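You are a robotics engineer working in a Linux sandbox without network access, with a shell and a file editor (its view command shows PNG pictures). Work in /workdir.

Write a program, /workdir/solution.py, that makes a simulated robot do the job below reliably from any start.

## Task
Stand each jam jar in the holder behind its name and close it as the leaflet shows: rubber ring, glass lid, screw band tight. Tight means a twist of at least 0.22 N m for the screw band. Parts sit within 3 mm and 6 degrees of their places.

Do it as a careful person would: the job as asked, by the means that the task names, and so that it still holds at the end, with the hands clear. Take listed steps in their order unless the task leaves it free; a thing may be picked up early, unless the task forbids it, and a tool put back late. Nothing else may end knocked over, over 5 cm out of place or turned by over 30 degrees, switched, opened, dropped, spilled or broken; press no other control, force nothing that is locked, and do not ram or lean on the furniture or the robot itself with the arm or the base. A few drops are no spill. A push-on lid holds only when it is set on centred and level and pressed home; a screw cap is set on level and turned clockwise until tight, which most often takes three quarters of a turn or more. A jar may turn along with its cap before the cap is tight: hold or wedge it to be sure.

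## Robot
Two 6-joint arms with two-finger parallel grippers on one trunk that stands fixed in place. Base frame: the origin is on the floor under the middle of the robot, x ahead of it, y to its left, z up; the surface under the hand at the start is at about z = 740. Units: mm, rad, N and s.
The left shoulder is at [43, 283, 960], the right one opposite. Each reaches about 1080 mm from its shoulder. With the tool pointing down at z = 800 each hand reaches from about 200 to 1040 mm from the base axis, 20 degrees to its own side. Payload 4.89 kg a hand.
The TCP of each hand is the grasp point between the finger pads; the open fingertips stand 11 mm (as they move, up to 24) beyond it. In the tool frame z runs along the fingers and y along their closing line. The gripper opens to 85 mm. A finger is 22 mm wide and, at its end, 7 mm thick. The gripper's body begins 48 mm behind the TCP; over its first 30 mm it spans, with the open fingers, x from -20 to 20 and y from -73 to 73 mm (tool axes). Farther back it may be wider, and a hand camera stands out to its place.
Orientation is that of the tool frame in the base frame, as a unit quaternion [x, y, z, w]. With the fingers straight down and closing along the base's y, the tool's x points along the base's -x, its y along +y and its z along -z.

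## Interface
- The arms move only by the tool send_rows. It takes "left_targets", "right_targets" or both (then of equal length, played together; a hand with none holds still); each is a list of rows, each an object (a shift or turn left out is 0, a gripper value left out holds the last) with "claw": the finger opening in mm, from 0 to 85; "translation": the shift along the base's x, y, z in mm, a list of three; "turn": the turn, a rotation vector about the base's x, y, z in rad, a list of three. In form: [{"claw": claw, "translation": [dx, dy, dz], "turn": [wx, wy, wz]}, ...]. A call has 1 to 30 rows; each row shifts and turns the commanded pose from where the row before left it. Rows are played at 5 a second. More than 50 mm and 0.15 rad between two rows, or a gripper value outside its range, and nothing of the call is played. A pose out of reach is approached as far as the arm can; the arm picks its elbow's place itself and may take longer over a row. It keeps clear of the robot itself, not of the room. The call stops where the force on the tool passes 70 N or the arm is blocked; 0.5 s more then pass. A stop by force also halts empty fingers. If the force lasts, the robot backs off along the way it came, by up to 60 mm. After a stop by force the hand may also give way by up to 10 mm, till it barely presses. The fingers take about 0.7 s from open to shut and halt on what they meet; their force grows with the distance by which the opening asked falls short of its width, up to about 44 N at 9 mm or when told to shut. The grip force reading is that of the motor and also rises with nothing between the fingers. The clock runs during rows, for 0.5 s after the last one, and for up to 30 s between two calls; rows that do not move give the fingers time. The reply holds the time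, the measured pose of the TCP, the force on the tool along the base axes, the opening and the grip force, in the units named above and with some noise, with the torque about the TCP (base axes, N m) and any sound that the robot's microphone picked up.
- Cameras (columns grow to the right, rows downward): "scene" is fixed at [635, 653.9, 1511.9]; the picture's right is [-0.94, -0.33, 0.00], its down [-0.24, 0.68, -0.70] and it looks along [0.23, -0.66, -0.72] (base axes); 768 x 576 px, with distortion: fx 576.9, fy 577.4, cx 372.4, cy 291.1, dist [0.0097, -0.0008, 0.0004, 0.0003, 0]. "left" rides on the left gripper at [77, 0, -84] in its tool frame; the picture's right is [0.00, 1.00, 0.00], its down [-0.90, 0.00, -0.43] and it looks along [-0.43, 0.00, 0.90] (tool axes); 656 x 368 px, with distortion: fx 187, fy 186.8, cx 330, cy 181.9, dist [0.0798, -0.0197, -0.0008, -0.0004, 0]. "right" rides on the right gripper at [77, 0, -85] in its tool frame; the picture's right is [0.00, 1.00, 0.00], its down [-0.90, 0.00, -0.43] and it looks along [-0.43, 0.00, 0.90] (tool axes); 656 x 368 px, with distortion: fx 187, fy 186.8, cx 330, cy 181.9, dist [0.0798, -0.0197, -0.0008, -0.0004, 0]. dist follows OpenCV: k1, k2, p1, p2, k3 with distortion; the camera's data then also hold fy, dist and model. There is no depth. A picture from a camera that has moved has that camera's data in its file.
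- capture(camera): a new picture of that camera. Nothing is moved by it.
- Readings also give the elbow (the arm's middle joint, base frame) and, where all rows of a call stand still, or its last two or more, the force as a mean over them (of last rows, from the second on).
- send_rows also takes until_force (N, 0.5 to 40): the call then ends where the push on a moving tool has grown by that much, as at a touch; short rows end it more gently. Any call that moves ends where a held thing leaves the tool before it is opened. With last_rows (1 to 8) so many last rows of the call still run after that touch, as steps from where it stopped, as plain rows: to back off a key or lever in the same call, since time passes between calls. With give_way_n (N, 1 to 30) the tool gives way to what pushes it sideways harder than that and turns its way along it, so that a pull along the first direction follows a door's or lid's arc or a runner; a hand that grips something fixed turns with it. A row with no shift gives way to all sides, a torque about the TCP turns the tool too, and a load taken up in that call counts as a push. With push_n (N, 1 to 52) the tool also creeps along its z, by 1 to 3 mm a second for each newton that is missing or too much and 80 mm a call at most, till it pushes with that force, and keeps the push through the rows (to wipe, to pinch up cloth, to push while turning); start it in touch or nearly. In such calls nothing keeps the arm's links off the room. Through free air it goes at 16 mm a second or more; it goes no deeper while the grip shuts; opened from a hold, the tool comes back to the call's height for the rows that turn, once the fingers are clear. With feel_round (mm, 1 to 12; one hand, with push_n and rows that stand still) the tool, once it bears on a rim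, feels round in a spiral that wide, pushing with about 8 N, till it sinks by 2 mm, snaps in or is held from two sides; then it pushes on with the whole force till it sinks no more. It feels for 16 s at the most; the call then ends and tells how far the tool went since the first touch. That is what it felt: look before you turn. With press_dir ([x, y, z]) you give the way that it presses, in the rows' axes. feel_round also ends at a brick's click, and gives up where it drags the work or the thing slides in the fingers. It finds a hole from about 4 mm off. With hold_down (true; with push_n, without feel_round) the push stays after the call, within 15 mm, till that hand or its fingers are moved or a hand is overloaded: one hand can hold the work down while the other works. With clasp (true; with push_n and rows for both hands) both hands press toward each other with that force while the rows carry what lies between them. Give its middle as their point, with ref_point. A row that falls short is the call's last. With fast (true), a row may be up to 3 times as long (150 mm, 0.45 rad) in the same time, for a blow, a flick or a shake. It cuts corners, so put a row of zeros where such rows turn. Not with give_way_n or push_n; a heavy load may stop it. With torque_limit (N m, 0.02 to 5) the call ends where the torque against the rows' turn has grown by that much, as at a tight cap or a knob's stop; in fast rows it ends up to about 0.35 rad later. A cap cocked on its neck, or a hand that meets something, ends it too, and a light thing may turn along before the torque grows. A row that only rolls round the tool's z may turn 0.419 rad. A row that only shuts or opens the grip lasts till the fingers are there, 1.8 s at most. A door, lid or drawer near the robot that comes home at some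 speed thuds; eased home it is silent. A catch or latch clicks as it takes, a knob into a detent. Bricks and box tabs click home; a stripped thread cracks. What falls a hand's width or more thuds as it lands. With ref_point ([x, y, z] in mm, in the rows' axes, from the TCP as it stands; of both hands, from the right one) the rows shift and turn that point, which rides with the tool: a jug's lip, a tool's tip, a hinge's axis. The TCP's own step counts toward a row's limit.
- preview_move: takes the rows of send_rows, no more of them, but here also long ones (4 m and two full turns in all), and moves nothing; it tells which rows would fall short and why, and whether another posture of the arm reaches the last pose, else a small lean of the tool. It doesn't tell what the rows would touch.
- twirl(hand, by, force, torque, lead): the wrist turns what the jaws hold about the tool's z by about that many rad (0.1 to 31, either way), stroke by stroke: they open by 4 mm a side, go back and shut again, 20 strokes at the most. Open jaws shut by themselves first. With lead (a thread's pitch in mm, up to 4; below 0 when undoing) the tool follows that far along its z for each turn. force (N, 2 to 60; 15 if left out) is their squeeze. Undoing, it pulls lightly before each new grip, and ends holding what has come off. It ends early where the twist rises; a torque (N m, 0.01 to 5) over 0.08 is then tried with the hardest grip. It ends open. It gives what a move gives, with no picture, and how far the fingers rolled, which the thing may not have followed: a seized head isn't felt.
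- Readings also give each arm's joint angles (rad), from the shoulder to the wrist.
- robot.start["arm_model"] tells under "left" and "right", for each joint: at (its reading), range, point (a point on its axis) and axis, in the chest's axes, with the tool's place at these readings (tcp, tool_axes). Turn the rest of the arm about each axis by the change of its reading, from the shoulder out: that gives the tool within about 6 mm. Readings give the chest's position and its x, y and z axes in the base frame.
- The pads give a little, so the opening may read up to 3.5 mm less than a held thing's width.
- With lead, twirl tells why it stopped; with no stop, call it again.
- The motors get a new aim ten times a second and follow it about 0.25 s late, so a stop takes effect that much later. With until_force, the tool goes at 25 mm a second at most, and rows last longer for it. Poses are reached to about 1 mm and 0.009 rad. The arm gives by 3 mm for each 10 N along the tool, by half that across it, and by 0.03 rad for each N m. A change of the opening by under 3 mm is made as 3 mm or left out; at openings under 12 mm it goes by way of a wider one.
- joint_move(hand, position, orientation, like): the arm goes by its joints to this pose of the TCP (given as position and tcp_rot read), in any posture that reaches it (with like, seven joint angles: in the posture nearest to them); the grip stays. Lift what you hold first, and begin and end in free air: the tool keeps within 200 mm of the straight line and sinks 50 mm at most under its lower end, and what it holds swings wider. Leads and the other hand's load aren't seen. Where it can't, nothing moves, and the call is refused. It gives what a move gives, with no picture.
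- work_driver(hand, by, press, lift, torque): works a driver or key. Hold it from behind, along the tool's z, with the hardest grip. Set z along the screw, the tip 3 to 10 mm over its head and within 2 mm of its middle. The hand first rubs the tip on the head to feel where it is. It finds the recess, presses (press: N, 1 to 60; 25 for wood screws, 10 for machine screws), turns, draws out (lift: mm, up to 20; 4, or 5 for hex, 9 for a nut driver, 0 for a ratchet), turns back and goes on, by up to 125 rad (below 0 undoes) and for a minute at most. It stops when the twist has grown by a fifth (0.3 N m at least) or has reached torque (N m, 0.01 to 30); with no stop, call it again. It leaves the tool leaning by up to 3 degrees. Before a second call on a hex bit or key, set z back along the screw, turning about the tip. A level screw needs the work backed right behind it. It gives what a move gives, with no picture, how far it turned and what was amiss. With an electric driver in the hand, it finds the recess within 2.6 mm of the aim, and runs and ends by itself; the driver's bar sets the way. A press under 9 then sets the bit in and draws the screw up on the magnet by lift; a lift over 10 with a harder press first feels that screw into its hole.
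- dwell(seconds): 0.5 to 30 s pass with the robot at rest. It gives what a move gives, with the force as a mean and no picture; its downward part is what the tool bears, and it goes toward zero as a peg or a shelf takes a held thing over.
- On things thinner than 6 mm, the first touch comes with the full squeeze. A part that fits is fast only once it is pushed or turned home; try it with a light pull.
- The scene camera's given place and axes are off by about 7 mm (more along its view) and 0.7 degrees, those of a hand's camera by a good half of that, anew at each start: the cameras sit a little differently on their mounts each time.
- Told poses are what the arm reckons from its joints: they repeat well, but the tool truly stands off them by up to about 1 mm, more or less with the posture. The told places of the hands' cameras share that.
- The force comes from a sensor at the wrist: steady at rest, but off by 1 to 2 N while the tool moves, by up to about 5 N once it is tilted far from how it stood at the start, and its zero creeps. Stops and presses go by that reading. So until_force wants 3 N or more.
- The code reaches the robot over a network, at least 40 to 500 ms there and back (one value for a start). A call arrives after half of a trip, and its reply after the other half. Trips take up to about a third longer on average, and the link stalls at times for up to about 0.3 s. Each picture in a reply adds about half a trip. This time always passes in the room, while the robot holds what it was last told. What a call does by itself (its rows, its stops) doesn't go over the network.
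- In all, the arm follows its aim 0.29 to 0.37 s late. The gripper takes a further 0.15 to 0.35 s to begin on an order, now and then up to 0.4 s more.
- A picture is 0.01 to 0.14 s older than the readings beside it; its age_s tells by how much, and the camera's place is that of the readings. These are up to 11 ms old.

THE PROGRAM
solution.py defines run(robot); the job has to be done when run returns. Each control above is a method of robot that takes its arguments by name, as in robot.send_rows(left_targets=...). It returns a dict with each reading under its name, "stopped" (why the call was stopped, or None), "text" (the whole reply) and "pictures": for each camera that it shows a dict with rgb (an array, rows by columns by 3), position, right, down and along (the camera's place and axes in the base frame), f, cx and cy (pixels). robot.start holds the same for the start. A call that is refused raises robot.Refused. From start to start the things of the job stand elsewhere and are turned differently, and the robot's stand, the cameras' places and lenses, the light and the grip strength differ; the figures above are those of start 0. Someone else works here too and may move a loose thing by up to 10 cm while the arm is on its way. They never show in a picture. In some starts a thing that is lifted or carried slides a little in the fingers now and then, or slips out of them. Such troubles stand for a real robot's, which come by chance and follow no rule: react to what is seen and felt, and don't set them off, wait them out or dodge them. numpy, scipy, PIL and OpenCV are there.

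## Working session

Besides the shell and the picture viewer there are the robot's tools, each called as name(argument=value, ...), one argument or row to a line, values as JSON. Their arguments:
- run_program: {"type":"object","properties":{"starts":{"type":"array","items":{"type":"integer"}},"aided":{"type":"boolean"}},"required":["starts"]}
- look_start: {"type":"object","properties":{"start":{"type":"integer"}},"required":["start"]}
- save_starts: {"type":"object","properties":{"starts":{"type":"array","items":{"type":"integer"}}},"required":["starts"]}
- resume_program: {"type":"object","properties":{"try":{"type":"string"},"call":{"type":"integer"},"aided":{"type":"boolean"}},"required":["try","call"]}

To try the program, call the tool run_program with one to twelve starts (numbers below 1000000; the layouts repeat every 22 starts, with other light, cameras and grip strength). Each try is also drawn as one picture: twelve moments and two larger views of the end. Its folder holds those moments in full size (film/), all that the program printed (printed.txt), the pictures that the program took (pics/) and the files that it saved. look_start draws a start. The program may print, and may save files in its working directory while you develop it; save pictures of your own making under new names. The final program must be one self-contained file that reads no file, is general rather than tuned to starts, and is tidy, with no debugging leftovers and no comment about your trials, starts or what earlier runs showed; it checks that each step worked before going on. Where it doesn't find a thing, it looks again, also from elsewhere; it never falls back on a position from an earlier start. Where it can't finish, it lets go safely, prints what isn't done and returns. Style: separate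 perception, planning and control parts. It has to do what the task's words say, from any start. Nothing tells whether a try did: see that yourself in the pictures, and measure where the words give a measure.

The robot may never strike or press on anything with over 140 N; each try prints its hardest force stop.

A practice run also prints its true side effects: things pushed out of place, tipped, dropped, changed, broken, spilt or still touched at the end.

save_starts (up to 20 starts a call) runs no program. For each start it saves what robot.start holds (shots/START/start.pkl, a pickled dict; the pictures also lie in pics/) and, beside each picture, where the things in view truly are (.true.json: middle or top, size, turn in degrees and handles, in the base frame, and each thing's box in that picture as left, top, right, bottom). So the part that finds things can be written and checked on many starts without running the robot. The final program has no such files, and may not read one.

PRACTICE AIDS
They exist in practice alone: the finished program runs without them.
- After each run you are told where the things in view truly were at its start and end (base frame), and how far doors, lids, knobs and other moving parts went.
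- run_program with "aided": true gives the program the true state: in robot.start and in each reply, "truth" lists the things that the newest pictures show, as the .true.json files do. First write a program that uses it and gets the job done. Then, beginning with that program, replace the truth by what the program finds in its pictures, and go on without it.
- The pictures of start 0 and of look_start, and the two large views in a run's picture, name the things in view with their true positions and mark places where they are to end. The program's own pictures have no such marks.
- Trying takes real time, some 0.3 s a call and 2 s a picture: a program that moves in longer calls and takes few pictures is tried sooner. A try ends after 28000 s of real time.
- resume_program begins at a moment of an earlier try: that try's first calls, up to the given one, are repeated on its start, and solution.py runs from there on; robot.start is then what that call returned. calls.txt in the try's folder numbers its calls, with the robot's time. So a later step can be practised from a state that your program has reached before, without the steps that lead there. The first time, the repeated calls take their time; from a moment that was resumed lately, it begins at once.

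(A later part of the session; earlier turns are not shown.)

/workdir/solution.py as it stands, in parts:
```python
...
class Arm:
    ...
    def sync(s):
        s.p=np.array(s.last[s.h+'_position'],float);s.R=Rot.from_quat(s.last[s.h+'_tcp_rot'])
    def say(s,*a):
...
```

View /workdir/v/a.png

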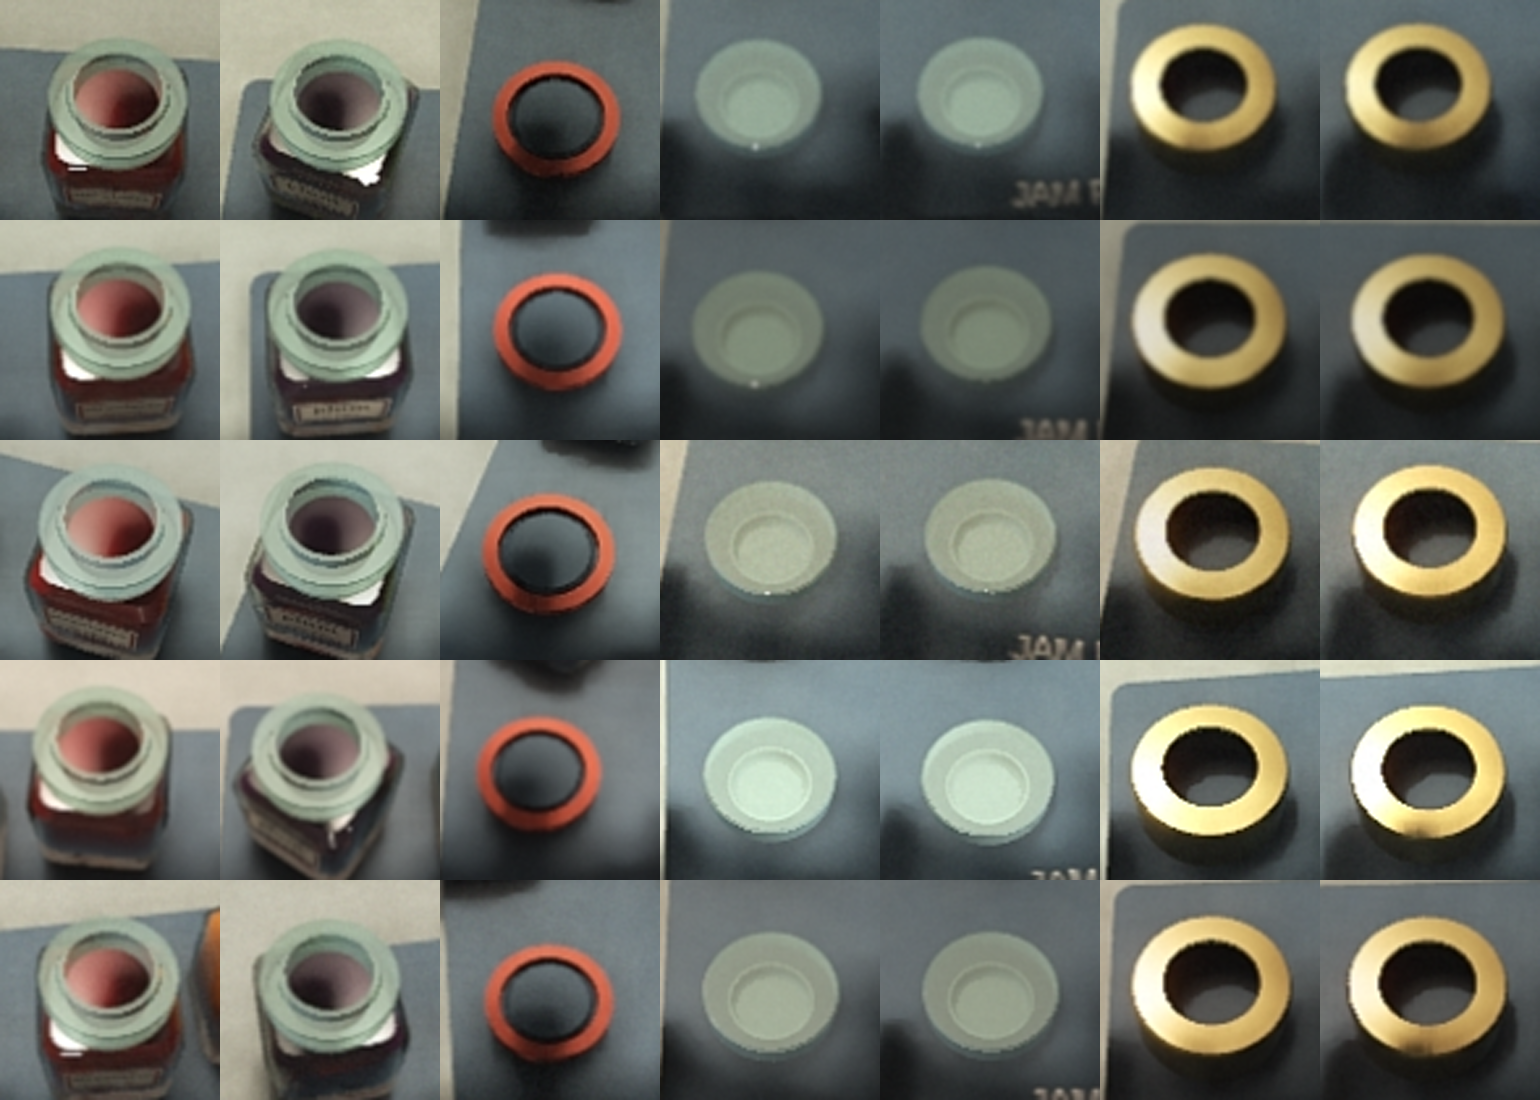

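```bash
cd /workdir; mkdir -p src
cat > src/10_camera.py <<'E'
# ================================================================ perception

def fingertip(opening):
    """How far the fingertips stand beyond the TCP at this opening."""
    return math.sqrt(57.0 ** 2 - (opening / 2 - 5.5) ** 2) - 32.6


class View:
    """A picture with its camera's pose, corrected for the way it sits on its mount."""

    def __init__(self, picture, mount=None, tool=None):
        self.picture, self.tool = picture, tool
        self.rgb = picture["rgb"].astype(np.float32)
        self.focal = np.array([picture["f"], picture.get("fy", picture["f"])])
        self.middle = np.array([picture["cx"], picture["cy"]])
        self.dist = picture.get("dist", np.zeros(5))
        self.seat(np.zeros(6) if mount is None else mount)

    def seat(self, mount):
        """Apply a mount error: a turn and a shift in the camera's own axes."""
        told = np.array([self.picture[k] for k in ("right", "down", "along")], float).T
        self.axes = told @ Rotation.from_rotvec(mount[:3]).as_matrix()
        self.origin = np.asarray(self.picture["position"], float) + told @ mount[3:]

    def project(self, points):
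        q = (np.asarray(points, float) - self.origin) @ self.axes
        depth = np.maximum(q[..., 2], 1e-3)
        x, y = q[..., 0] / depth, q[..., 1] / depth
        r2 = np.minimum(x * x + y * y, 3.5)
        k1, k2, p1, p2, k3 = self.dist
        g = 1 + r2 * (k1 + r2 * (k2 + r2 * k3))
        lens = np.stack([x * g + 2 * p1 * x * y + p2 * (r2 + 2 * x * x),
                         y * g + p1 * (r2 + 2 * y * y) + 2 * p2 * x * y], -1)
        return np.clip(lens * self.focal + self.middle, -1e4, 1e4)

    def sample(self, pixels):
        flat = np.asarray(pixels, np.float32).reshape(-1, pixels.shape[-2], 2)
        out = cv2.remap(self.rgb, flat[..., 0], flat[..., 1], cv2.INTER_CUBIC,
                        borderMode=cv2.BORDER_REPLICATE)
        return np.clip(out, 0, 255).reshape(pixels.shape[:-1] + (3,))

    def colours(self, points):
        return self.sample(self.project(points))

    def sees(self, points):
        """Which points lie inside the picture and are not behind the gripper."""
        uv = self.project(points)
        rows, cols = self.rgb.shape[:2]
        seen = (uv > 4).all(-1) & (uv[..., 0] < cols - 5) & (uv[..., 1] < rows - 5)
        if self.tool is None:
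            return seen
        eye = self.tool.local(self.origin)
        ray = self.tool.local(points) - eye
        half, tip = self.tool.opening / 2, fingertip(self.tool.opening)
        for plane in (12.0, 0.0, -12.0):
            along = (plane - eye[0]) / np.minimum(ray[..., 0], -1e-6)
            side, back = np.abs(eye[1] + along * ray[..., 1]), tip - eye[2] - along * ray[..., 2]
            finger = (back > -2.5) & (side > half - 2) & (side < half + 11 + 0.3 * back)
            seen &= ~((along < 1) & (finger | (back > 33)))
        return seen

    def plan(self, low, high, height, step):
        """The level plane at this height as a map (rows along x), its points and its valid part."""
        x, y = np.meshgrid(np.arange(low[0], high[0], step), np.arange(low[1], high[1], step),
                           indexing="ij")
        points = np.stack([x, y, np.full(x.shape, float(height))], -1)
        return self.colours(points), points, self.sees(points)


class Tool:
    """Pose and opening of a gripper."""

    def __init__(self, position, rotation, opening):
        self.position, self.rotation, self.opening = np.array(position, float), rotation, opening

    def local(self, points):
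        return (np.asarray(points, float) - self.position) @ self.rotation.as_matrix()

    def world(self, points):
        return np.asarray(points, float) @ self.rotation.as_matrix().T + self.position


def turned(points, yaw):
    """Points turned about the vertical."""
    c, s = math.cos(yaw), math.sin(yaw)
    return np.asarray(points, float) @ np.array([[c, s, 0], [-s, c, 0], [0, 0, 1]])


def wrap(angle, period=2 * math.pi):
    return (angle + period / 2) % period - period / 2


class Outline:
    """Edges of a thing: points, tangents, and the side (1 left, -1 right, 0 either) that is bright."""

    def __init__(self, points, tangents, bright=0):
        self.points, self.tangents = np.asarray(points, float), np.asarray(tangents, float)
        self.bright = np.zeros(len(self.points)) + bright

    def __add__(self, other):
        return Outline(np.vstack([self.points, other.points]),
                       np.vstack([self.tangents, other.tangents]), np.r_[self.bright, other.bright])

    def only(self, keep):
        return Outline(self.points[keep], self.tangents[keep], self.bright[keep])

    def at(self, position, yaw=0.0):
        return Outline(turned(self.points, yaw) + position, turned(self.tangents, yaw), self.bright)

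    @staticmethod
    def circle(radius, height=0.0, bright=0):
        a = np.linspace(0, 2 * math.pi, int(4 * radius), endpoint=False)
        return Outline(np.c_[radius * np.cos(a), radius * np.sin(a), 0 * a + height],
                       np.c_[-np.sin(a), np.cos(a), 0 * a], bright)

    @staticmethod
    def rectangle(middle, size, corner, bright=0, height=0.0):
        points, tangents = [], []
        for k in range(4):
            out, run = size[k % 2] / 2, size[1 - k % 2] / 2 - corner
            along = np.linspace(-run, run, int(run) + 1)
            side = np.c_[0 * along + out, along, 0 * along + height]
            points.append(turned(side, k * math.pi / 2) + [middle[0], middle[1], 0])
            tangents.append(turned(np.tile([0, 1, 0], (len(along), 1)), k * math.pi / 2))
        return Outline(np.vstack(points), np.vstack(tangents), bright)


def trace(view, outline, reach):
    """Look across each outline point, so many pixels either way, for the picture's edge.

    Returns the edge pixels, the unit normals in the picture, and weights (0 where none is found).
    """
    uv = view.project(outline.points)
    along = view.project(outline.points + 0.5 * outline.tangents) - uv
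    along /= np.linalg.norm(along, axis=1, keepdims=True) + 1e-9
    normal = np.c_[along[:, 1], -along[:, 0]]
    steps = np.arange(-reach - 1, reach + 1.01, 0.25)
    line = uv[:, None] + steps[None, :, None] * normal[:, None]
    profile = sum(view.sample(line + k * along[:, None]) for k in (-1, 0, 1)) / 3
    slope = profile[:, 6:] - profile[:, :-6]
    size = np.linalg.norm(slope, axis=2)
    size[(slope.sum(2) * outline.bright[:, None]) < 0] = 0
    steps = steps[3:-3]
    peak = (size[:, 1:-1] >= size[:, :-2]) & (size[:, 1:-1] > size[:, 2:])
    best = 1 + np.argmax(peak * size[:, 1:-1] * np.exp(-(steps[1:-1] / (1.2 * reach)) ** 2), axis=1)
    index = np.arange(len(uv))
    before, top, after = (size[index, best + k] for k in (-1, 0, 1))
    shift = steps[best] + 0.125 * (before - after) / np.minimum(before - 2 * top + after, -1e-6)
    contrast = top / (profile.mean((1, 2)) + 30)
    found = peak[index, best - 1] & (contrast > 0.06) & view.sees(outline.points)
    weight = np.sqrt(np.minimum(contrast / 0.4, 1)) * found
    return uv + np.where(found, shift, 0)[:, None] * normal, normal, weight


def misfit(view, points, edges):
    pixels, normal, weight = edges
    return ((view.project(points) - pixels) * normal).sum(1) * weight


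def fit(view, shape, pose, reaches=(4, 2, 1.5)):
    """Refine pose so that the outline shape(pose) lies on the picture's edges.

    Returns the pose and the share of the outline's points that have an edge on them.
    """
    pose = np.array(pose, float)
    for reach in reaches:
        edges = trace(view, shape(pose), reach)
        if np.count_nonzero(edges[2]) < 12:
            return pose, 0.0
        step = least_squares(lambda d: np.r_[misfit(view, shape(pose + d).points, edges), 0.02 * d],
                             np.zeros(len(pose)), loss="cauchy", f_scale=reach / 4, max_nfev=15)
        pose = pose + step.x
    points = shape(pose).points
    close = (edges[2] > 0) & (np.abs(misfit(view, points, edges)) < 0.7 * edges[2])
    return pose, close.sum() / max(view.sees(points).sum(), 0.5 * len(points))


def edge_field(image, valid):
    """Direction of the edges in a map, as a doubled angle, with a length of at most 1."""
    smooth = cv2.GaussianBlur(image, (0, 0), 0.7)
    gx, gy = np.gradient(smooth, axis=0), np.gradient(smooth, axis=1)
    floor = (0.05 * (smooth.mean(2) + 30)) ** 2
    scale = valid / ((gx * gx + gy * gy).sum(2) + floor)
    return [cv2.GaussianBlur((part.sum(2) * scale).astype(np.float32), (0, 0), 0.7)
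            for part in (gx * gx - gy * gy, 2 * gx * gy)]


def match(field, outline, step):
    """For each cell of a map, how well a level outline laid there agrees with the edges."""
    cells = np.round(outline.points[:, :2] / step).astype(int)
    half = np.abs(cells).max()
    tx, ty = outline.tangents[:, 0], outline.tangents[:, 1]
    score = 0
    for part, value in zip(field, (ty * ty - tx * tx, -2 * tx * ty)):
        kernel = np.zeros((2 * half + 1, 2 * half + 1), np.float32)
        np.add.at(kernel, tuple((cells + half).T), value / len(cells))
        score = score + cv2.filter2D(part, -1, kernel, borderType=cv2.BORDER_CONSTANT)
    return score


def peaks(score, points, least, apart):
    """The points at which a score map peaks, best first."""
    top = (score >= cv2.dilate(score, np.ones((apart, apart), np.uint8))) & (score > least)
    return points[top][np.argsort(-score[top])]


E
cat > src/20_holder.py <<'E'
@dataclass
class Holder:
    """Pose of the holder: its x axis runs from the front row of pockets to the back row."""
    x: float
    y: float
    yaw: float

    def point(self, ahead, left, height=HOLDER_TOP):
        return turned([ahead, left, height], self.yaw) + [self.x, self.y, 0]

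    def pocket(self, index, height=HOLDER_TOP):
        return self.point(*POCKETS[index], height)


def holder_outline(filled=()):
    """Name labels and the rims of the empty pockets."""
    outline = Outline.rectangle((0, 0), HOLDER_SIZE, 16)
    for index, (ahead, left) in enumerate(POCKETS):
        outline += Outline.rectangle((ahead - LABEL_OFFSET, left), LABEL_SIZE, 2, -1)
        if index not in filled:
            outline += Outline.rectangle((ahead, left), (POCKET_WIDTH, POCKET_WIDTH), 2, -1)
    return outline


def holder_shape(view, holder, filled):
    """The holder's outline as a function of (x, y, 100 * yaw), without what its jars hide."""
    outline = holder_outline(filled)
    placed = outline.at([holder.x, holder.y, HOLDER_TOP], holder.yaw).points
    clear = np.ones(len(placed), bool)
    for index in filled:
        for height in np.linspace(HOLDER_TOP, BAND_TOP + 4, 6):
            part = (height - HOLDER_TOP) / (view.origin[2] - HOLDER_TOP)
            ray = turned(placed + part * (view.origin - placed) - holder.pocket(index), -holder.yaw)
            clear &= np.abs(ray[:, :2]).max(1) > JAR_WIDTH / 2 + 3
    outline = outline.only(clear)
    return lambda pose: outline.at([pose[0], pose[1], HOLDER_TOP], pose[2] / 100)


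def refine_holder(view, holder, filled, reaches=(4, 2, 1.5)):
    pose, share = fit(view, holder_shape(view, holder, filled),
                      [holder.x, holder.y, 100 * holder.yaw], reaches)
    return Holder(pose[0], pose[1], pose[2] / 100), share


def find_holder(view, filled=()):
    """The holder anywhere in the picture, or None."""
    step = 2.5
    image, points, valid = view.plan(*WORK_AREA, HOLDER_TOP, step)
    field, outline, found = edge_field(image, valid), holder_outline(filled), []
    for yaw in np.radians(np.arange(-75, 76, 3)):
        score = match(field, outline.at([0, 0, 0], yaw), step)
        found += [(score.max(), Holder(*points.reshape(-1, 3)[score.argmax(), :2], yaw))]
    found.sort(key=lambda item: -item[0])
    holder, share = max((refine_holder(view, guess, filled) for _, guess in found[:3]),
                        key=lambda item: item[1])
    return holder if share > 0.5 else None


def calibrate(views, holders, filled=()):
    """The mount error of a hand camera, from pictures of the holder at several turns of the wrist.

    Returns it with the holder's pose and the worst share of matching edges among the pictures.
    """
    shapes = [holder_shape(view, holder, filled) for view, holder in zip(views, holders)]
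    poses = np.array([[h.x, h.y, 100 * h.yaw] for h in holders])
    scale = np.r_[np.full(3, 0.01), np.ones(3)]

    def residuals(state, traced):
        for view in views:
            view.seat(state[3:] * scale)
        return [misfit(view, shape(state[:3]).points, edges)
                for view, shape, edges in zip(views, shapes, traced)]

    state = np.r_[poses.mean(0), np.zeros(6)]
    for reach in (4, 2, 1.5):
        traced = [trace(view, shape(pose), reach) for view, shape, pose in zip(views, shapes, poses)]
        state = least_squares(lambda s: np.concatenate(residuals(s, traced) + [0.05 * s[3:]]), state,
                              loss="soft_l1" if reach > 3 else "cauchy", f_scale=reach / 4).x
        errors = residuals(state, traced)
        poses[:] = state[:3]
    share = min(np.mean(np.abs(error[edges[2] > 0]) < 0.7) if edges[2].any() else 0.0
                for error, edges in zip(errors, traced))
    return state[3:] * scale, Holder(state[0], state[1], state[2] / 100), share


E
cat > src/00_head.py <<'E'
"""Stand four jam jars in their holder and close each with its ring, lid and band.

Lengths are in mm, angles in rad, forces in N, all in the robot's base frame.
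"""
import math
from dataclasses import dataclass

import cv2
import numpy as np
from scipy.optimize import least_squares, linear_sum_assignment
from scipy.spatial.transform import Rotation

TABLE = 740.0
WORK_AREA = ((590, -660), (1130, 660))

HOLDER_TOP = TABLE + 30
HOLDER_SIZE = (180.0, 170.0)
POCKETS = ((50.0, -41.0), (50.0, 41.0), (-30.0, -41.0), (-30.0, 41.0))
POCKET_WIDTH = 49.4
LABEL_SIZE, LABEL_OFFSET = (16.7, 62.0), 39.0
JAR_WIDTH = 48.0
BAND_TOP = 825.0


E
cat > dv.py <<'E'
import pickle,glob,sys,time
for f in sorted(glob.glob('/workdir/src/*.py')): exec(compile(open(f).read(),f,'exec'))
np.set_printoptions(precision=2,suppress=True,linewidth=200)
SETS=('006_start13','007_start2','007_start5','007_start8','007_start17')
def load(d,n,mount=None):
    r=pickle.load(open(f'/workdir/runs/{d}/{n}.pkl','rb'));h=list(r['pictures'])[0];s=r['state']
    v=View(r['pictures'][h],mount,Tool(s[h+'_position'],Rotation.from_quat(s[h+'_tcp_rot']),s[h+'_grip_width']) if h!='scene' else None);v.truth=r.get('truth');v.r=r;v.h=h
    return v
def tr(v,n): return [t for t in v.truth if n in t['name']]
def draw(v,outl,k=3,box=None):
    im=cv2.resize(v.rgb.astype('u1'),None,fx=k,fy=k,interpolation=cv2.INTER_CUBIC)
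    uv=(v.project(outl.points)+.5)*k-.5
    for p,s in zip(uv,v.sees(outl.points)): cv2.circle(im,(int(round(p[0])),int(round(p[1]))),1 if k>3 else 0,(0,0,255) if s else (255,0,255),-1)
    if box: c=np.clip(uv.mean(0).astype(int),box//2,np.array(im.shape[1::-1])-box//2);im=im[c[1]-box//2:c[1]+box//2,c[0]-box//2:c[0]+box//2]
    return im[::-1,::-1]
def sheet(ims,n,name='v/a.png'):
    ims=list(ims)
    while len(ims)%n: ims.append(0*ims[0])
    cv2.imwrite('/workdir/'+name,np.vstack([np.hstack(ims[i:i+n]) for i in range(0,len(ims),n)])[...,::-1].astype('u1'))
E
cat > t1.py <<'E'
from dv import *
M={}
for d in SETS:
    for n in('sh','sl'):
        v=load(d,n);t=time.time();print(d,n,find_holder(v),tr(v,'holder')[0]['centre'],tr(v,'holder')[0]['yaw']+90,round(time.time()-t,2))
    for h in 'lr':
        vs=[load(d,f'cal{h}{k}') for k in range(7)];hs=[find_holder(v) for v in vs]
        print('  off',np.array([v.tool.local(v.origin) for v in vs]).std(0),[None if x is None else 1 for x in hs])
        vs=[v for v,x in zip(vs,hs) if x];hs=[x for x in hs if x]
        m,H,sh=calibrate(vs,hs);M[d,h]=(m,H);print('  ',h,np.degrees(m[:3]),m[3:],'%.2f %.2f %.2f'%(H.x,H.y,np.degrees(H.yaw)),tr(vs[0],'holder')[0]['centre'],round(sh,2),vs[0].tool.local(vs[0].origin))
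        print('     ',*[np.array([x.x-H.x,x.y-H.y,np.degrees(x.yaw-H.yaw),s]) for x,s in (refine_holder(v,H,()) for v in vs)])
pickle.dump({k:(m,(H.x,H.y,H.yaw)) for k,(m,H) in M.items()},open('mounts.pkl','wb'))
E
python3 t1.py | sed 's/np.float64//g; s/\(\.[0-9][0-9]\)[0-9]*/\1/g'
```

```text
006_start13 sh Holder(x=(906.35), y=(-7.15), yaw=(0.26)) [909.0, -4.0, 755.0] 16.0 1.27
006_start13 sl Holder(x=(904.65), y=(-2.07), yaw=(0.26)) [909.0, -4.0, 755.0] 16.0 1.29
  off [0.98 1.03 0.13] [None, None, None, None, 1, None, None]
   l [ 0.13 -0.2   0.01] [-0.02  1.53 -3.85] 745.59 -3.86 15.63 [743.0, -1.0, 755.0] 0.99 [ 78.74  -0.38 -88.75]
      [ 0.   -0.   -0.    0.99]
  off [1.46 1.32 0.09] [None, None, None, None, None, None, None]/workdir/src/20_holder.py:74: RuntimeWarning: Mean of empty slice.
  state = np.r_[poses.mean(0), np.zeros(6)]
numpy/_core/_methods.py:144: RuntimeWarning: invalid value encountered in scalar divide
  ret = ret.dtype.type(ret / rcount)
Traceback (most recent call last):
  File "/workdir/t1.py", line 10, in <module>
    m,H,sh=calibrate(vs,hs);M[d,h]=(m,H);print('  ',h,np.degrees(m[:3]),m[3:],'%.2f %.2f %.2f'%(H.x,H.y,np.degrees(H.yaw)),tr(vs[0],'holder')[0]['centre'],round(sh,2),vs[0].tool.local(vs[0].origin))
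           ~~~~~~~~~^^^^^^^
  File "/workdir/src/20_holder.py", line 77, in calibrate
    state = least_squares(lambda s: np.concatenate(residuals(s, traced) + [0.05 * s[3:]]), state,
            ~~~~~~~~~~~~~^^^^^^^^^^^^^^^^^^^^^^^^^^^^^^^^^^^^^^^^^^^^^^^^^^^^^^^^^^^^^^^^^^^^^^^^
ValueError: Initial guess is outside of provided bounds
```

```bash
cd /workdir; cat > t2.py <<'E'
from dv import *
for d in SETS:
    for h in 'lr':
        ns=[f'cal{h}{k}' for k in range(7)]+(['sh','sl','jar0','jar1','jar2','ring0'] if h=='l' else ['sr','part0','part2'])
        vs=[load(d,n) for n in ns]
        A=np.vstack([np.hstack([v.tool.rotation.as_matrix(),np.eye(3)]) for v in vs]);b=np.concatenate([v.origin-v.tool.position for v in vs])
        x=np.linalg.lstsq(np.vstack([A,[[0,0,0,0,0,1]]]),np.r_[b,0],rcond=None)[0];r=(A@x-b).reshape(-1,3)
        rel=Rotation.concatenate([v.tool.rotation.inv()*Rotation.from_matrix(v.axes) for v in vs]);e=(rel*rel.mean().inv()).as_rotvec()
        print(d,h,x,'res',r.std(0),np.abs(r).max(),'rot',np.degrees(e.std(0)),np.degrees(rel.mean().as_rotvec()))
print(vs[0].r['text'],vs[0].r['taken'])
E
python3 t2.py
```

```text
006_start13 l [ 76.89   0.01 -84.52   0.54  -1.38   0.  ] res [0.13 0.21 0.16] 0.41946667589766573 rot [0.05 0.03 0.04] [-20.02 -20.    88.36]
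006_start13 r [ 76.89  -0.09 -83.55   0.93   1.74  -0.  ] res [0.15 0.16 0.13] 0.2954669117083597 rot [0.07 0.05 0.04] [-20.02 -19.98  88.39]
007_start2 l [ 76.82  -0.23 -84.53  -0.6    0.96  -0.  ] res [0.2  0.16 0.18] 0.5438533244118844 rot [0.06 0.06 0.05] [-19.96 -20.    88.36]
007_start2 r [ 76.89   0.01 -83.92  -0.38  -1.66   0.01] res [0.14 0.29 0.26] 0.5764386797630863 rot [0.06 0.06 0.06] [-19.98 -20.    88.36]
007_start5 l [ 76.89  -0.16 -84.51  -0.39   0.93  -0.  ] res [0.2  0.17 0.2 ] 0.36720620920647207 rot [0.05 0.05 0.07] [-20.   -20.01  88.4 ]
007_start5 r [ 76.8   -0.11 -83.94  -0.58  -1.18   0.01] res [0.22 0.26 0.29] 0.5945229302873543 rot [0.06 0.06 0.04] [-20.   -20.01  88.42]
007_start8 l [ 76.87   0.04 -84.45   1.12   0.73   0.  ] res [0.14 0.23 0.2 ] 0.45045439082153393 rot [0.08 0.08 0.05] [-20.03 -20.04  88.41]
007_start8 r [ 76.8   -0.11 -83.73  -1.91   0.32  -0.01] res [0.18 0.2  0.14] 0.4168246986786417 rot [0.07 0.05 0.06] [-20.05 -20.01  88.42]
007_start17 l [ 76.84  -0.02 -84.5    0.26  -1.11   0.02] res [0.34 0.16 0.17] 0.7498354367496205 rot [0.1  0.09 0.04] [-19.92 -19.93  88.39]
007_start17 r [ 76.81   0.05 -83.7    0.91   1.5   -0.  ] res [0.09 0.13 0.21] 0.46786142844824496 rot [0.07 0.08 0.05] [-19.94 -19.97  88.36]
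taken 
```

```bash
cd /workdir; python3 - <<'E'
p='src/10_camera.py';s=open(p).read()
a=s.index('    """A picture with its camera');b=s.index("    def project(")
s=s[:a]+'''    """A picture with its camera's pose. A hand camera is placed from the tool's pose and its mount."""

    def __init__(self, picture, tool=None, mount=None):
        self.tool = tool
        self.rgb = picture["rgb"].astype(np.float32)
        self.focal = np.array([picture["f"], picture.get("fy", picture["f"])])
        self.middle = np.array([picture["cx"], picture["cy"]])
        self.dist = picture.get("dist", np.zeros(5))
        self.told = np.array([picture[k] for k in ("right", "down", "along")], float).T
        self.axes, self.origin = self.told, np.array(picture["position"], float)
        if tool is not None:
            given = np.r_[np.zeros(3), (self.origin - tool.position) @ self.told]
            self.seat(given if mount is None else mount)

    def seat(self, mount):
        """Apply a mount: the camera's turn and its place from the TCP, both in its told axes."""
        self.mount = np.array(mount)
        self.axes = self.told @ Rotation.from_rotvec(mount[:3]).as_matrix()
        self.origin = self.tool.position + self.told @ mount[3:]

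'''+s[b:]
open(p,'w').write(s)
p='src/20_holder.py';s=open(p).read()
s=s.replace('''    """The holder's outline as a function of (x, y, 100 * yaw), without what its jars hide."""''','''    """The holder's outline, less what its jars hide, as a function of (x, y, 100 * yaw[, rise])."""''')
s=s.replace("outline.at([pose[0], pose[1], HOLDER_TOP], pose[2] / 100)","outline.at([pose[0], pose[1], HOLDER_TOP + sum(pose[3:])], pose[2] / 100)")
s=s.replace('''def refine_holder(view, holder, filled, reaches=(4, 2, 1.5)):
    pose, share = fit(view, holder_shape(view, holder, filled),
                      [holder.x, holder.y, 100 * holder.yaw], reaches)''','''def refine_holder(view, holder, filled, rough=False):
    """A rough fit also frees the height, which takes up most of a camera's mount error."""
    start = [holder.x, holder.y, 100 * holder.yaw] + [0.0] * rough
    pose, share = fit(view, holder_shape(view, holder, filled), start,
                      (5, 4, 2, 1.5) if rough else (3, 2, 1.5))''')
s=s.replace("refine_holder(view, guess, filled) for","refine_holder(view, guess, filled, True) for")
s=s.replace('''    scale = np.r_[np.full(3, 0.01), np.ones(3)]
''','''    prior, scale = views[0].mount, np.r_[np.full(3, 0.01), np.ones(3)]
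''')
s=s.replace("view.seat(state[3:] * scale)","view.seat(prior + state[3:] * scale)").replace("return state[3:] * scale,","return views[0].mount,")
s=s.replace('''    poses = np.array([[h.x, h.y, 100 * h.yaw] for h in holders])
''','''    poses = [fit(view, shape, [h.x, h.y, 100 * h.yaw, 0], (5, 4, 2))[0]
             for view, shape, h in zip(views, shapes, holders)]
''').replace("np.r_[poses.mean(0), np.zeros(6)]","np.r_[np.mean(poses, 0)[:3], np.zeros(6)]").replace("poses[:] = state[:3]","poses = [state[:3]] * len(views)").replace("for reach in (4, 2, 1.5):","for reach in (2.5, 2, 1.5):").replace('"soft_l1" if reach > 3','"soft_l1" if reach > 2')
open(p,'w').write(s)
s=open('dv.py').read()
s=s.replace("View(r['pictures'][h],mount,Tool(","View(r['pictures'][h],Tool(").replace("else None);v.truth","else None,mount);v.truth")
open('dv.py','w').write(s)
s=open('t1.py').read()
s=s.replace("""    for n in('sh','sl'):
        v=load(d,n);t=time.time();print(d,n,find_holder(v),tr(v,'holder')[0]['centre'],tr(v,'holder')[0]['yaw']+90,round(time.time()-t,2))
""","").replace("""        print('  off',np.array([v.tool.local(v.origin) for v in vs]).std(0),[None if x is None else 1 for x in hs])
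""","").replace("print('  ',h,np.degrees(m[:3]),m[3:],","print(d,h,len(vs),np.degrees(m[:3]),")
open('t1.py','w').write(s)
E
python3 t1.py | sed 's/np.float64//g; s/\(\.[0-9][0-9]\)[0-9]*/\1/g; s/  */ /g'
```

```text
006_start13 l 7 [ 0.05 0.18 -0.75] 742.51 -1.26 16.48 [743.0, -1.0, 755.0] 0.91 [ 76.08 1.76 -88.41]
 [-0.08 -0.1 -0.06 0.95] [-0.02 0.09 0.07 0.82] [ 0.09 -0.06 -0.03 0.93] [-0.1 -0.2 -0.02 0.98] [0.09 0.21 0. 0.98] [ 0.05 -0.07 -0.03 0.93] [-0.02 0.17 0.01 0.95]
006_start13 r 7 [0.16 0.03 0.32] 742.14 -0.69 16.24 [743.0, -1.0, 755.0] 0.96 [ 84.33 0.3 -90.82]
 [-0.08 0.21 -0. 0.93] [0.02 0. 0.03 0.86] [ 0.08 -0.02 -0.05 0.95] [0.01 0.07 0.02 0.97] [-0.08 -0.12 -0. 0.99] [ 0.03 -0.15 0.03 0.96] [-0.04 0.02 -0. 0.99]
007_start2 l 7 [ 0.31 0.66 -1.53] 743.51 57.34 8.25 [743.0, 57.0, 755.0] 0.91 [ 77.79 3.38 -87.3 ]
 [ 0.09 -0.16 -0.02 0.95] [-0.25 0.16 0.03 0.87] [ 0.27 0.13 -0. 0.94] [-0.05 -0.1 -0.02 0.98] [-0.05 -0.08 -0.03 0.97] [ 0.01 0.03 -0.02 0.96] [-0.02 -0.02 0.01 0.97]
007_start2 r 7 [-0.16 0.28 -0.47] 807.61 45.27 8.16 [808.0, 44.0, 755.0] 0.88 [ 78.32 -1.36 -84.86]
 [-0.11 -0.04 0.02 0.92] [-0.06 0.09 0.02 0.9 ] [ 0.05 -0.26 0.04 0.97] [ 0.11 -0.05 0.02 0.97] [-0.03 0. 0.02 0.97] [-0.03 -0. 0. 0.93] [-0.07 0.4 -0.04 0.96]
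007_start5 l 7 [ 0.15 0.28 -0.11] 744.50 -0.10 -1.74 [745.0, 0.0, 755.0] 0.96 [ 76.25 1.33 -81.85]
 [ 0.02 -0.21 -0.02 0.95] [ 0.04 -0.11 0.03 0.89] [-0.07 0.06 -0.03 0.94] [0.08 0.14 0.01 0.98] [-0.14 -0.04 0.01 0.96] [0.04 0.06 0.01 0.94] [-0.01 -0.01 0.04 0.97]
007_start5 r 7 [ 0.01 0.12 -0.25] 744.36 0.14 -1.81 [745.0, 0.0, 755.0] 0.79 [ 79.49 -0.51 -83.06]
 [-0.07 -0.04 -0.01 0.95] [ 0.1 -0.05 0.06 0.93] [-0.1 -0.03 -0.03 0.96] [0.11 0.01 0.02 0.98] [ 0.05 -0.2 0. 0.98] [-0.4 0.18 -0.07 0.86] [ 0.1 0.16 -0.01 0.98]
007_start8 l 7 [-0.04 0.11 0.13] 743.60 62.92 -9.54 [744.0, 63.0, 755.0] 0.97 [ 80.19 -1.91 -91.46]
 [-0.12 -0.13 -0.01 0.92] [-0.01 -0.15 0. 0.93] [-0.04 -0.04 0.01 0.94] [-0.07 0.12 -0.01 0.98] [-0.03 0.19 0.02 0.95] [ 0.04 -0.06 -0.03 0.95] [ 0.27 -0.03 0.03 0.98]
007_start8 r 7 [-0.09 -0.07 0.56] 743.72 63.13 -9.95 [744.0, 63.0, 755.0] 0.97 [ 75.25 1.58 -85.19]
 [ 0.14 -0.05 -0.02 0.93] [-0.06 -0.16 -0.02 0.92] [-0.01 0.1 -0.03 0.95] [-0.02 -0.03 0.05 1. ] [ 0.01 0.13 -0.01 0.97] [-0.04 0.07 0. 0.93] [-0.01 -0.07 -0.01 0.96]
007_start17 l 7 [-0.69 -0.41 -0.68] 746.38 -54.74 1.54 [746.0, -55.0, 755.0] 0.97 [ 77.34 1.35 -86.46]
 [-0.17 0.05 0.05 0.95] [-0.01 -0.05 0.03 0.85] [ 0.07 -0.05 -0.02 0.93] [-0.11 -0.06 -0.01 0.97] [ 0.1 0.06 -0.01 0.96] [ 0.13 0.01 -0.02 0.95] [-0.06 0.09 0.01 0.97]
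007_start17 r 7 [-0.1 0.4 -0.79] 746.07 -56.14 2.35 [746.0, -55.0, 755.0] 0.96 [ 72.8 1.26 -81.19]
 [-0.06 -0.35 -0.01 0.93] [-0.04 0.1 -0.02 0.9 ] [ 0.03 -0.03 0.02 0.92] [-0.16 -0.03 0.04 0.96] [ 0.13 0.14 -0.03 0.96] [ 0.12 0.08 -0.04 0.92] [-0. -0.05 -0.01 0.98]
```

```bash
cd /workdir
cat > t3.py <<'E'
from dv import *
M=pickle.load(open('mounts.pkl','rb'))
res={}
for d in SETS:
  for h in 'lr':
    m,H=M[d,h];H=Holder(*H)
    for k in range(7):
        v=load(d,f'cal{h}{k}',m)
        for i,(a,b) in enumerate(POCKETS):
            for nm,o in (('lab',Outline.rectangle((a-39,b),LABEL_SIZE,2,-1)),('poc',Outline.rectangle((a,b),(49.4,49.4),2,-1))):
                w=o.at([H.x,H.y,770],H.yaw);e=trace(v,w,1.5);out=np.cross(w.tangents,[0,0,1])
                sc=((v.project(w.points+out)-v.project(w.points))*e[1]).sum(1);off=((e[0]-v.project(w.points))*e[1]).sum(1)/sc
                side=np.round(np.arctan2(-o.tangents[:,0],o.tangents[:,1])/np.pi*2).astype(int)%4
                for s in range(4): res.setdefault((nm,i,s),[]).extend(off[(side==s)&(e[2]>.6)])
for nm in('lab','poc'):
    for i in range(4): print(nm,i,np.array([np.median(res[nm,i,s]) for s in range(4)]))
# circles: free radius and height from several views
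def circ(vs,c,r,z,br,sel=None):
    p=np.array([c[0],c[1],z,r]);u=Outline.circle(20,0,br)
    sh=lambda p:Outline(u.points*p[3]/20+p[:3],u.tangents,br)
    for reach in(2.5,1.5,1.2):
        es=[trace(v,sh(p),reach) for v in vs]
        p=least_squares(lambda p:np.concatenate([misfit(v,sh(p).points,e) for v,e in zip(vs,es)]),p,loss='cauchy',f_scale=.4).x
    return p-[c[0],c[1],0,0]
for d in SETS:
    L=lambda ns:[load(d,n,M[d,'l'][0]) for n in ns];R=lambda ns:[load(d,n,M[d,'r'][0]) for n in ns]
    v=L(['ring0','ring1','jar2','jar3']);c=tr(v[0],'ring')[0]['centre'];o=['ring',circ(v,c,21,764,1),circ(v,c,16,764,-1)]
    v=L(['jar0','jar1','jar3','sl']);c=tr(v[0],'straw')[0]['centre'];o+=['jar',circ(v,c,21.5,811,0),circ(v,c,13.5,814,0)]
    print(*o)
    v=R(['part0','part1','part2','part3']);c=tr(v[0],'lid')[0]['centre'];o=['lid',circ(v,c,21,760,1),circ(v,c,12.5,752,0)]
    c=tr(v[0],'band')[0]['centre'];print('   ',*o,'band',circ(v,c,25,773,1),circ(v,c,15,773,-1))
E
python3 t3.py | sed 's/  */ /g'
```

```text
lab 0 [ 0.07 -0.13 0.01 0.09]
lab 1 [-0.02 -0.1 -0.09 -0.21]
lab 2 [-0.07 -0.15 0.18 0.12]
lab 3 [-0.18 -0.01 0.09 -0.21]
poc 0 [0.16 0.27 0.2 0.08]
poc 1 [-0.02 0.05 0.17 0.27]
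poc 2 [0.09 0.27 0.1 0.13]
poc 3 [ 0.12 0.09 -0.01 0.18]
ring [ 0.32 0.21 763.76 21.32] [ 0.31 0.16 763.74 16.48] jar [ 0.28 0.66 812.54 21.09] [ 0.3 0.12 813.88 14.24]
 lid [ -0.36 0.7 759.48 21.09] [ -0.77 -0.05 750.99 13.53] band [ 0.21 1.05 772.09 24.02] [ -0.25 0.83 772.76 14.43]
ring [ 0.24 0.28 763.67 21.3 ] [ 0.21 0.23 763.67 16.33] jar [ 0.46 1.78 811.67 21.35] [ -0.35 1.73 813.65 14.31]
 lid [ -0.73 0.87 759.46 21.18] [ -1.48 0.13 751.45 13.51] band [ -1.26 1.14 773.28 23.81] [ -1.84 0.9 773.96 14.18]
ring [ -0.45 0.36 763.87 21.28] [ -0.44 0.29 763.96 16.39] jar [ 0.1 0.49 812.14 21.15] [ 0.1 0.49 814.56 13.36]
 lid [ 0.25 0.63 759.79 21.04] [ -0.04 -0.09 751.6 13.47] band [ 0.19 0.11 772.63 23.8 ] [ -0.02 -0.07 773.02 14.64]
ring [ -0.22 -0.49 764.01 21.38] [ -0.29 -0.58 764.02 16.22] jar [ -0.16 0.13 812.22 21.14] [ -0.11 0.14 814.61 13.18]
 lid [ 0.33 1.02 758.51 21.12] [ -0.04 0.56 750.52 13.5 ] band [ 0.82 0.95 771.37 24.01] [ 0.52 0.65 771.95 14.74]
ring [ -0.62 0.76 764.6 21.24] [ -0.69 0.73 764.54 16.33] jar [ -0.51 0.62 811.9 21.21] [ -0.44 0.69 814.32 13.39]
 lid [ -0.47 -0.13 758.66 21.14] [ -1.07 -0.74 750.88 13.3 ] band [ -0.02 0.76 772.02 23.84] [ -0.29 0.57 772.51 14.78]
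```

```bash
cd /workdir; cat > t4.py <<'E'
from dv import *
M=pickle.load(open('mounts.pkl','rb'))
acc={}
for d in SETS:
    for k in range(4):
        v=load(d,f'jar{k}',M[d,'l'][0]);c=min((t['centre'] for t in tr(v,'jam jar')),key=lambda c:np.linalg.norm(c[:2]-v.tool.position[:2]))
        o=Outline.circle(21.15,0,0);o=o.only(o.points[:,0]>-12)
        p,s=fit(v,lambda p:o.at([p[0],p[1],812]),c[:2],(2,1.5))
        for z in(811,814): acc.setdefault(z,[]).append(v.plan(p-30,p+29.99,z,.125)[0][::-1,::-1])
ims=[np.mean(acc[z],0) for z in(811,814)]
for im in ims:
    for r in(10,12,14,16,18,20,22,24):
        for s in(-1,1): im[236:244,240+8*r*s]=(255,0,0);im[240+8*r*s,236:244]=(255,0,0)
r=pickle.load(open('runs/004_start0/a2.pkl','rb'));v=View(r['pictures']['left'])
a,b=np.meshgrid(np.arange(36,-36,-.15)[:480],np.arange(820,748,-.15)[:480]);im=v.colours(np.stack([0*a+936,396+a,b],-1))
for z in range(750,820,5): im[int((820-z)/.15),:14 if z%10 else 30]=(255,0,0)
sheet(ims+[np.clip(im*1.3,0,255)],3)
E
python3 t4.py
```

```text
(no output)
```

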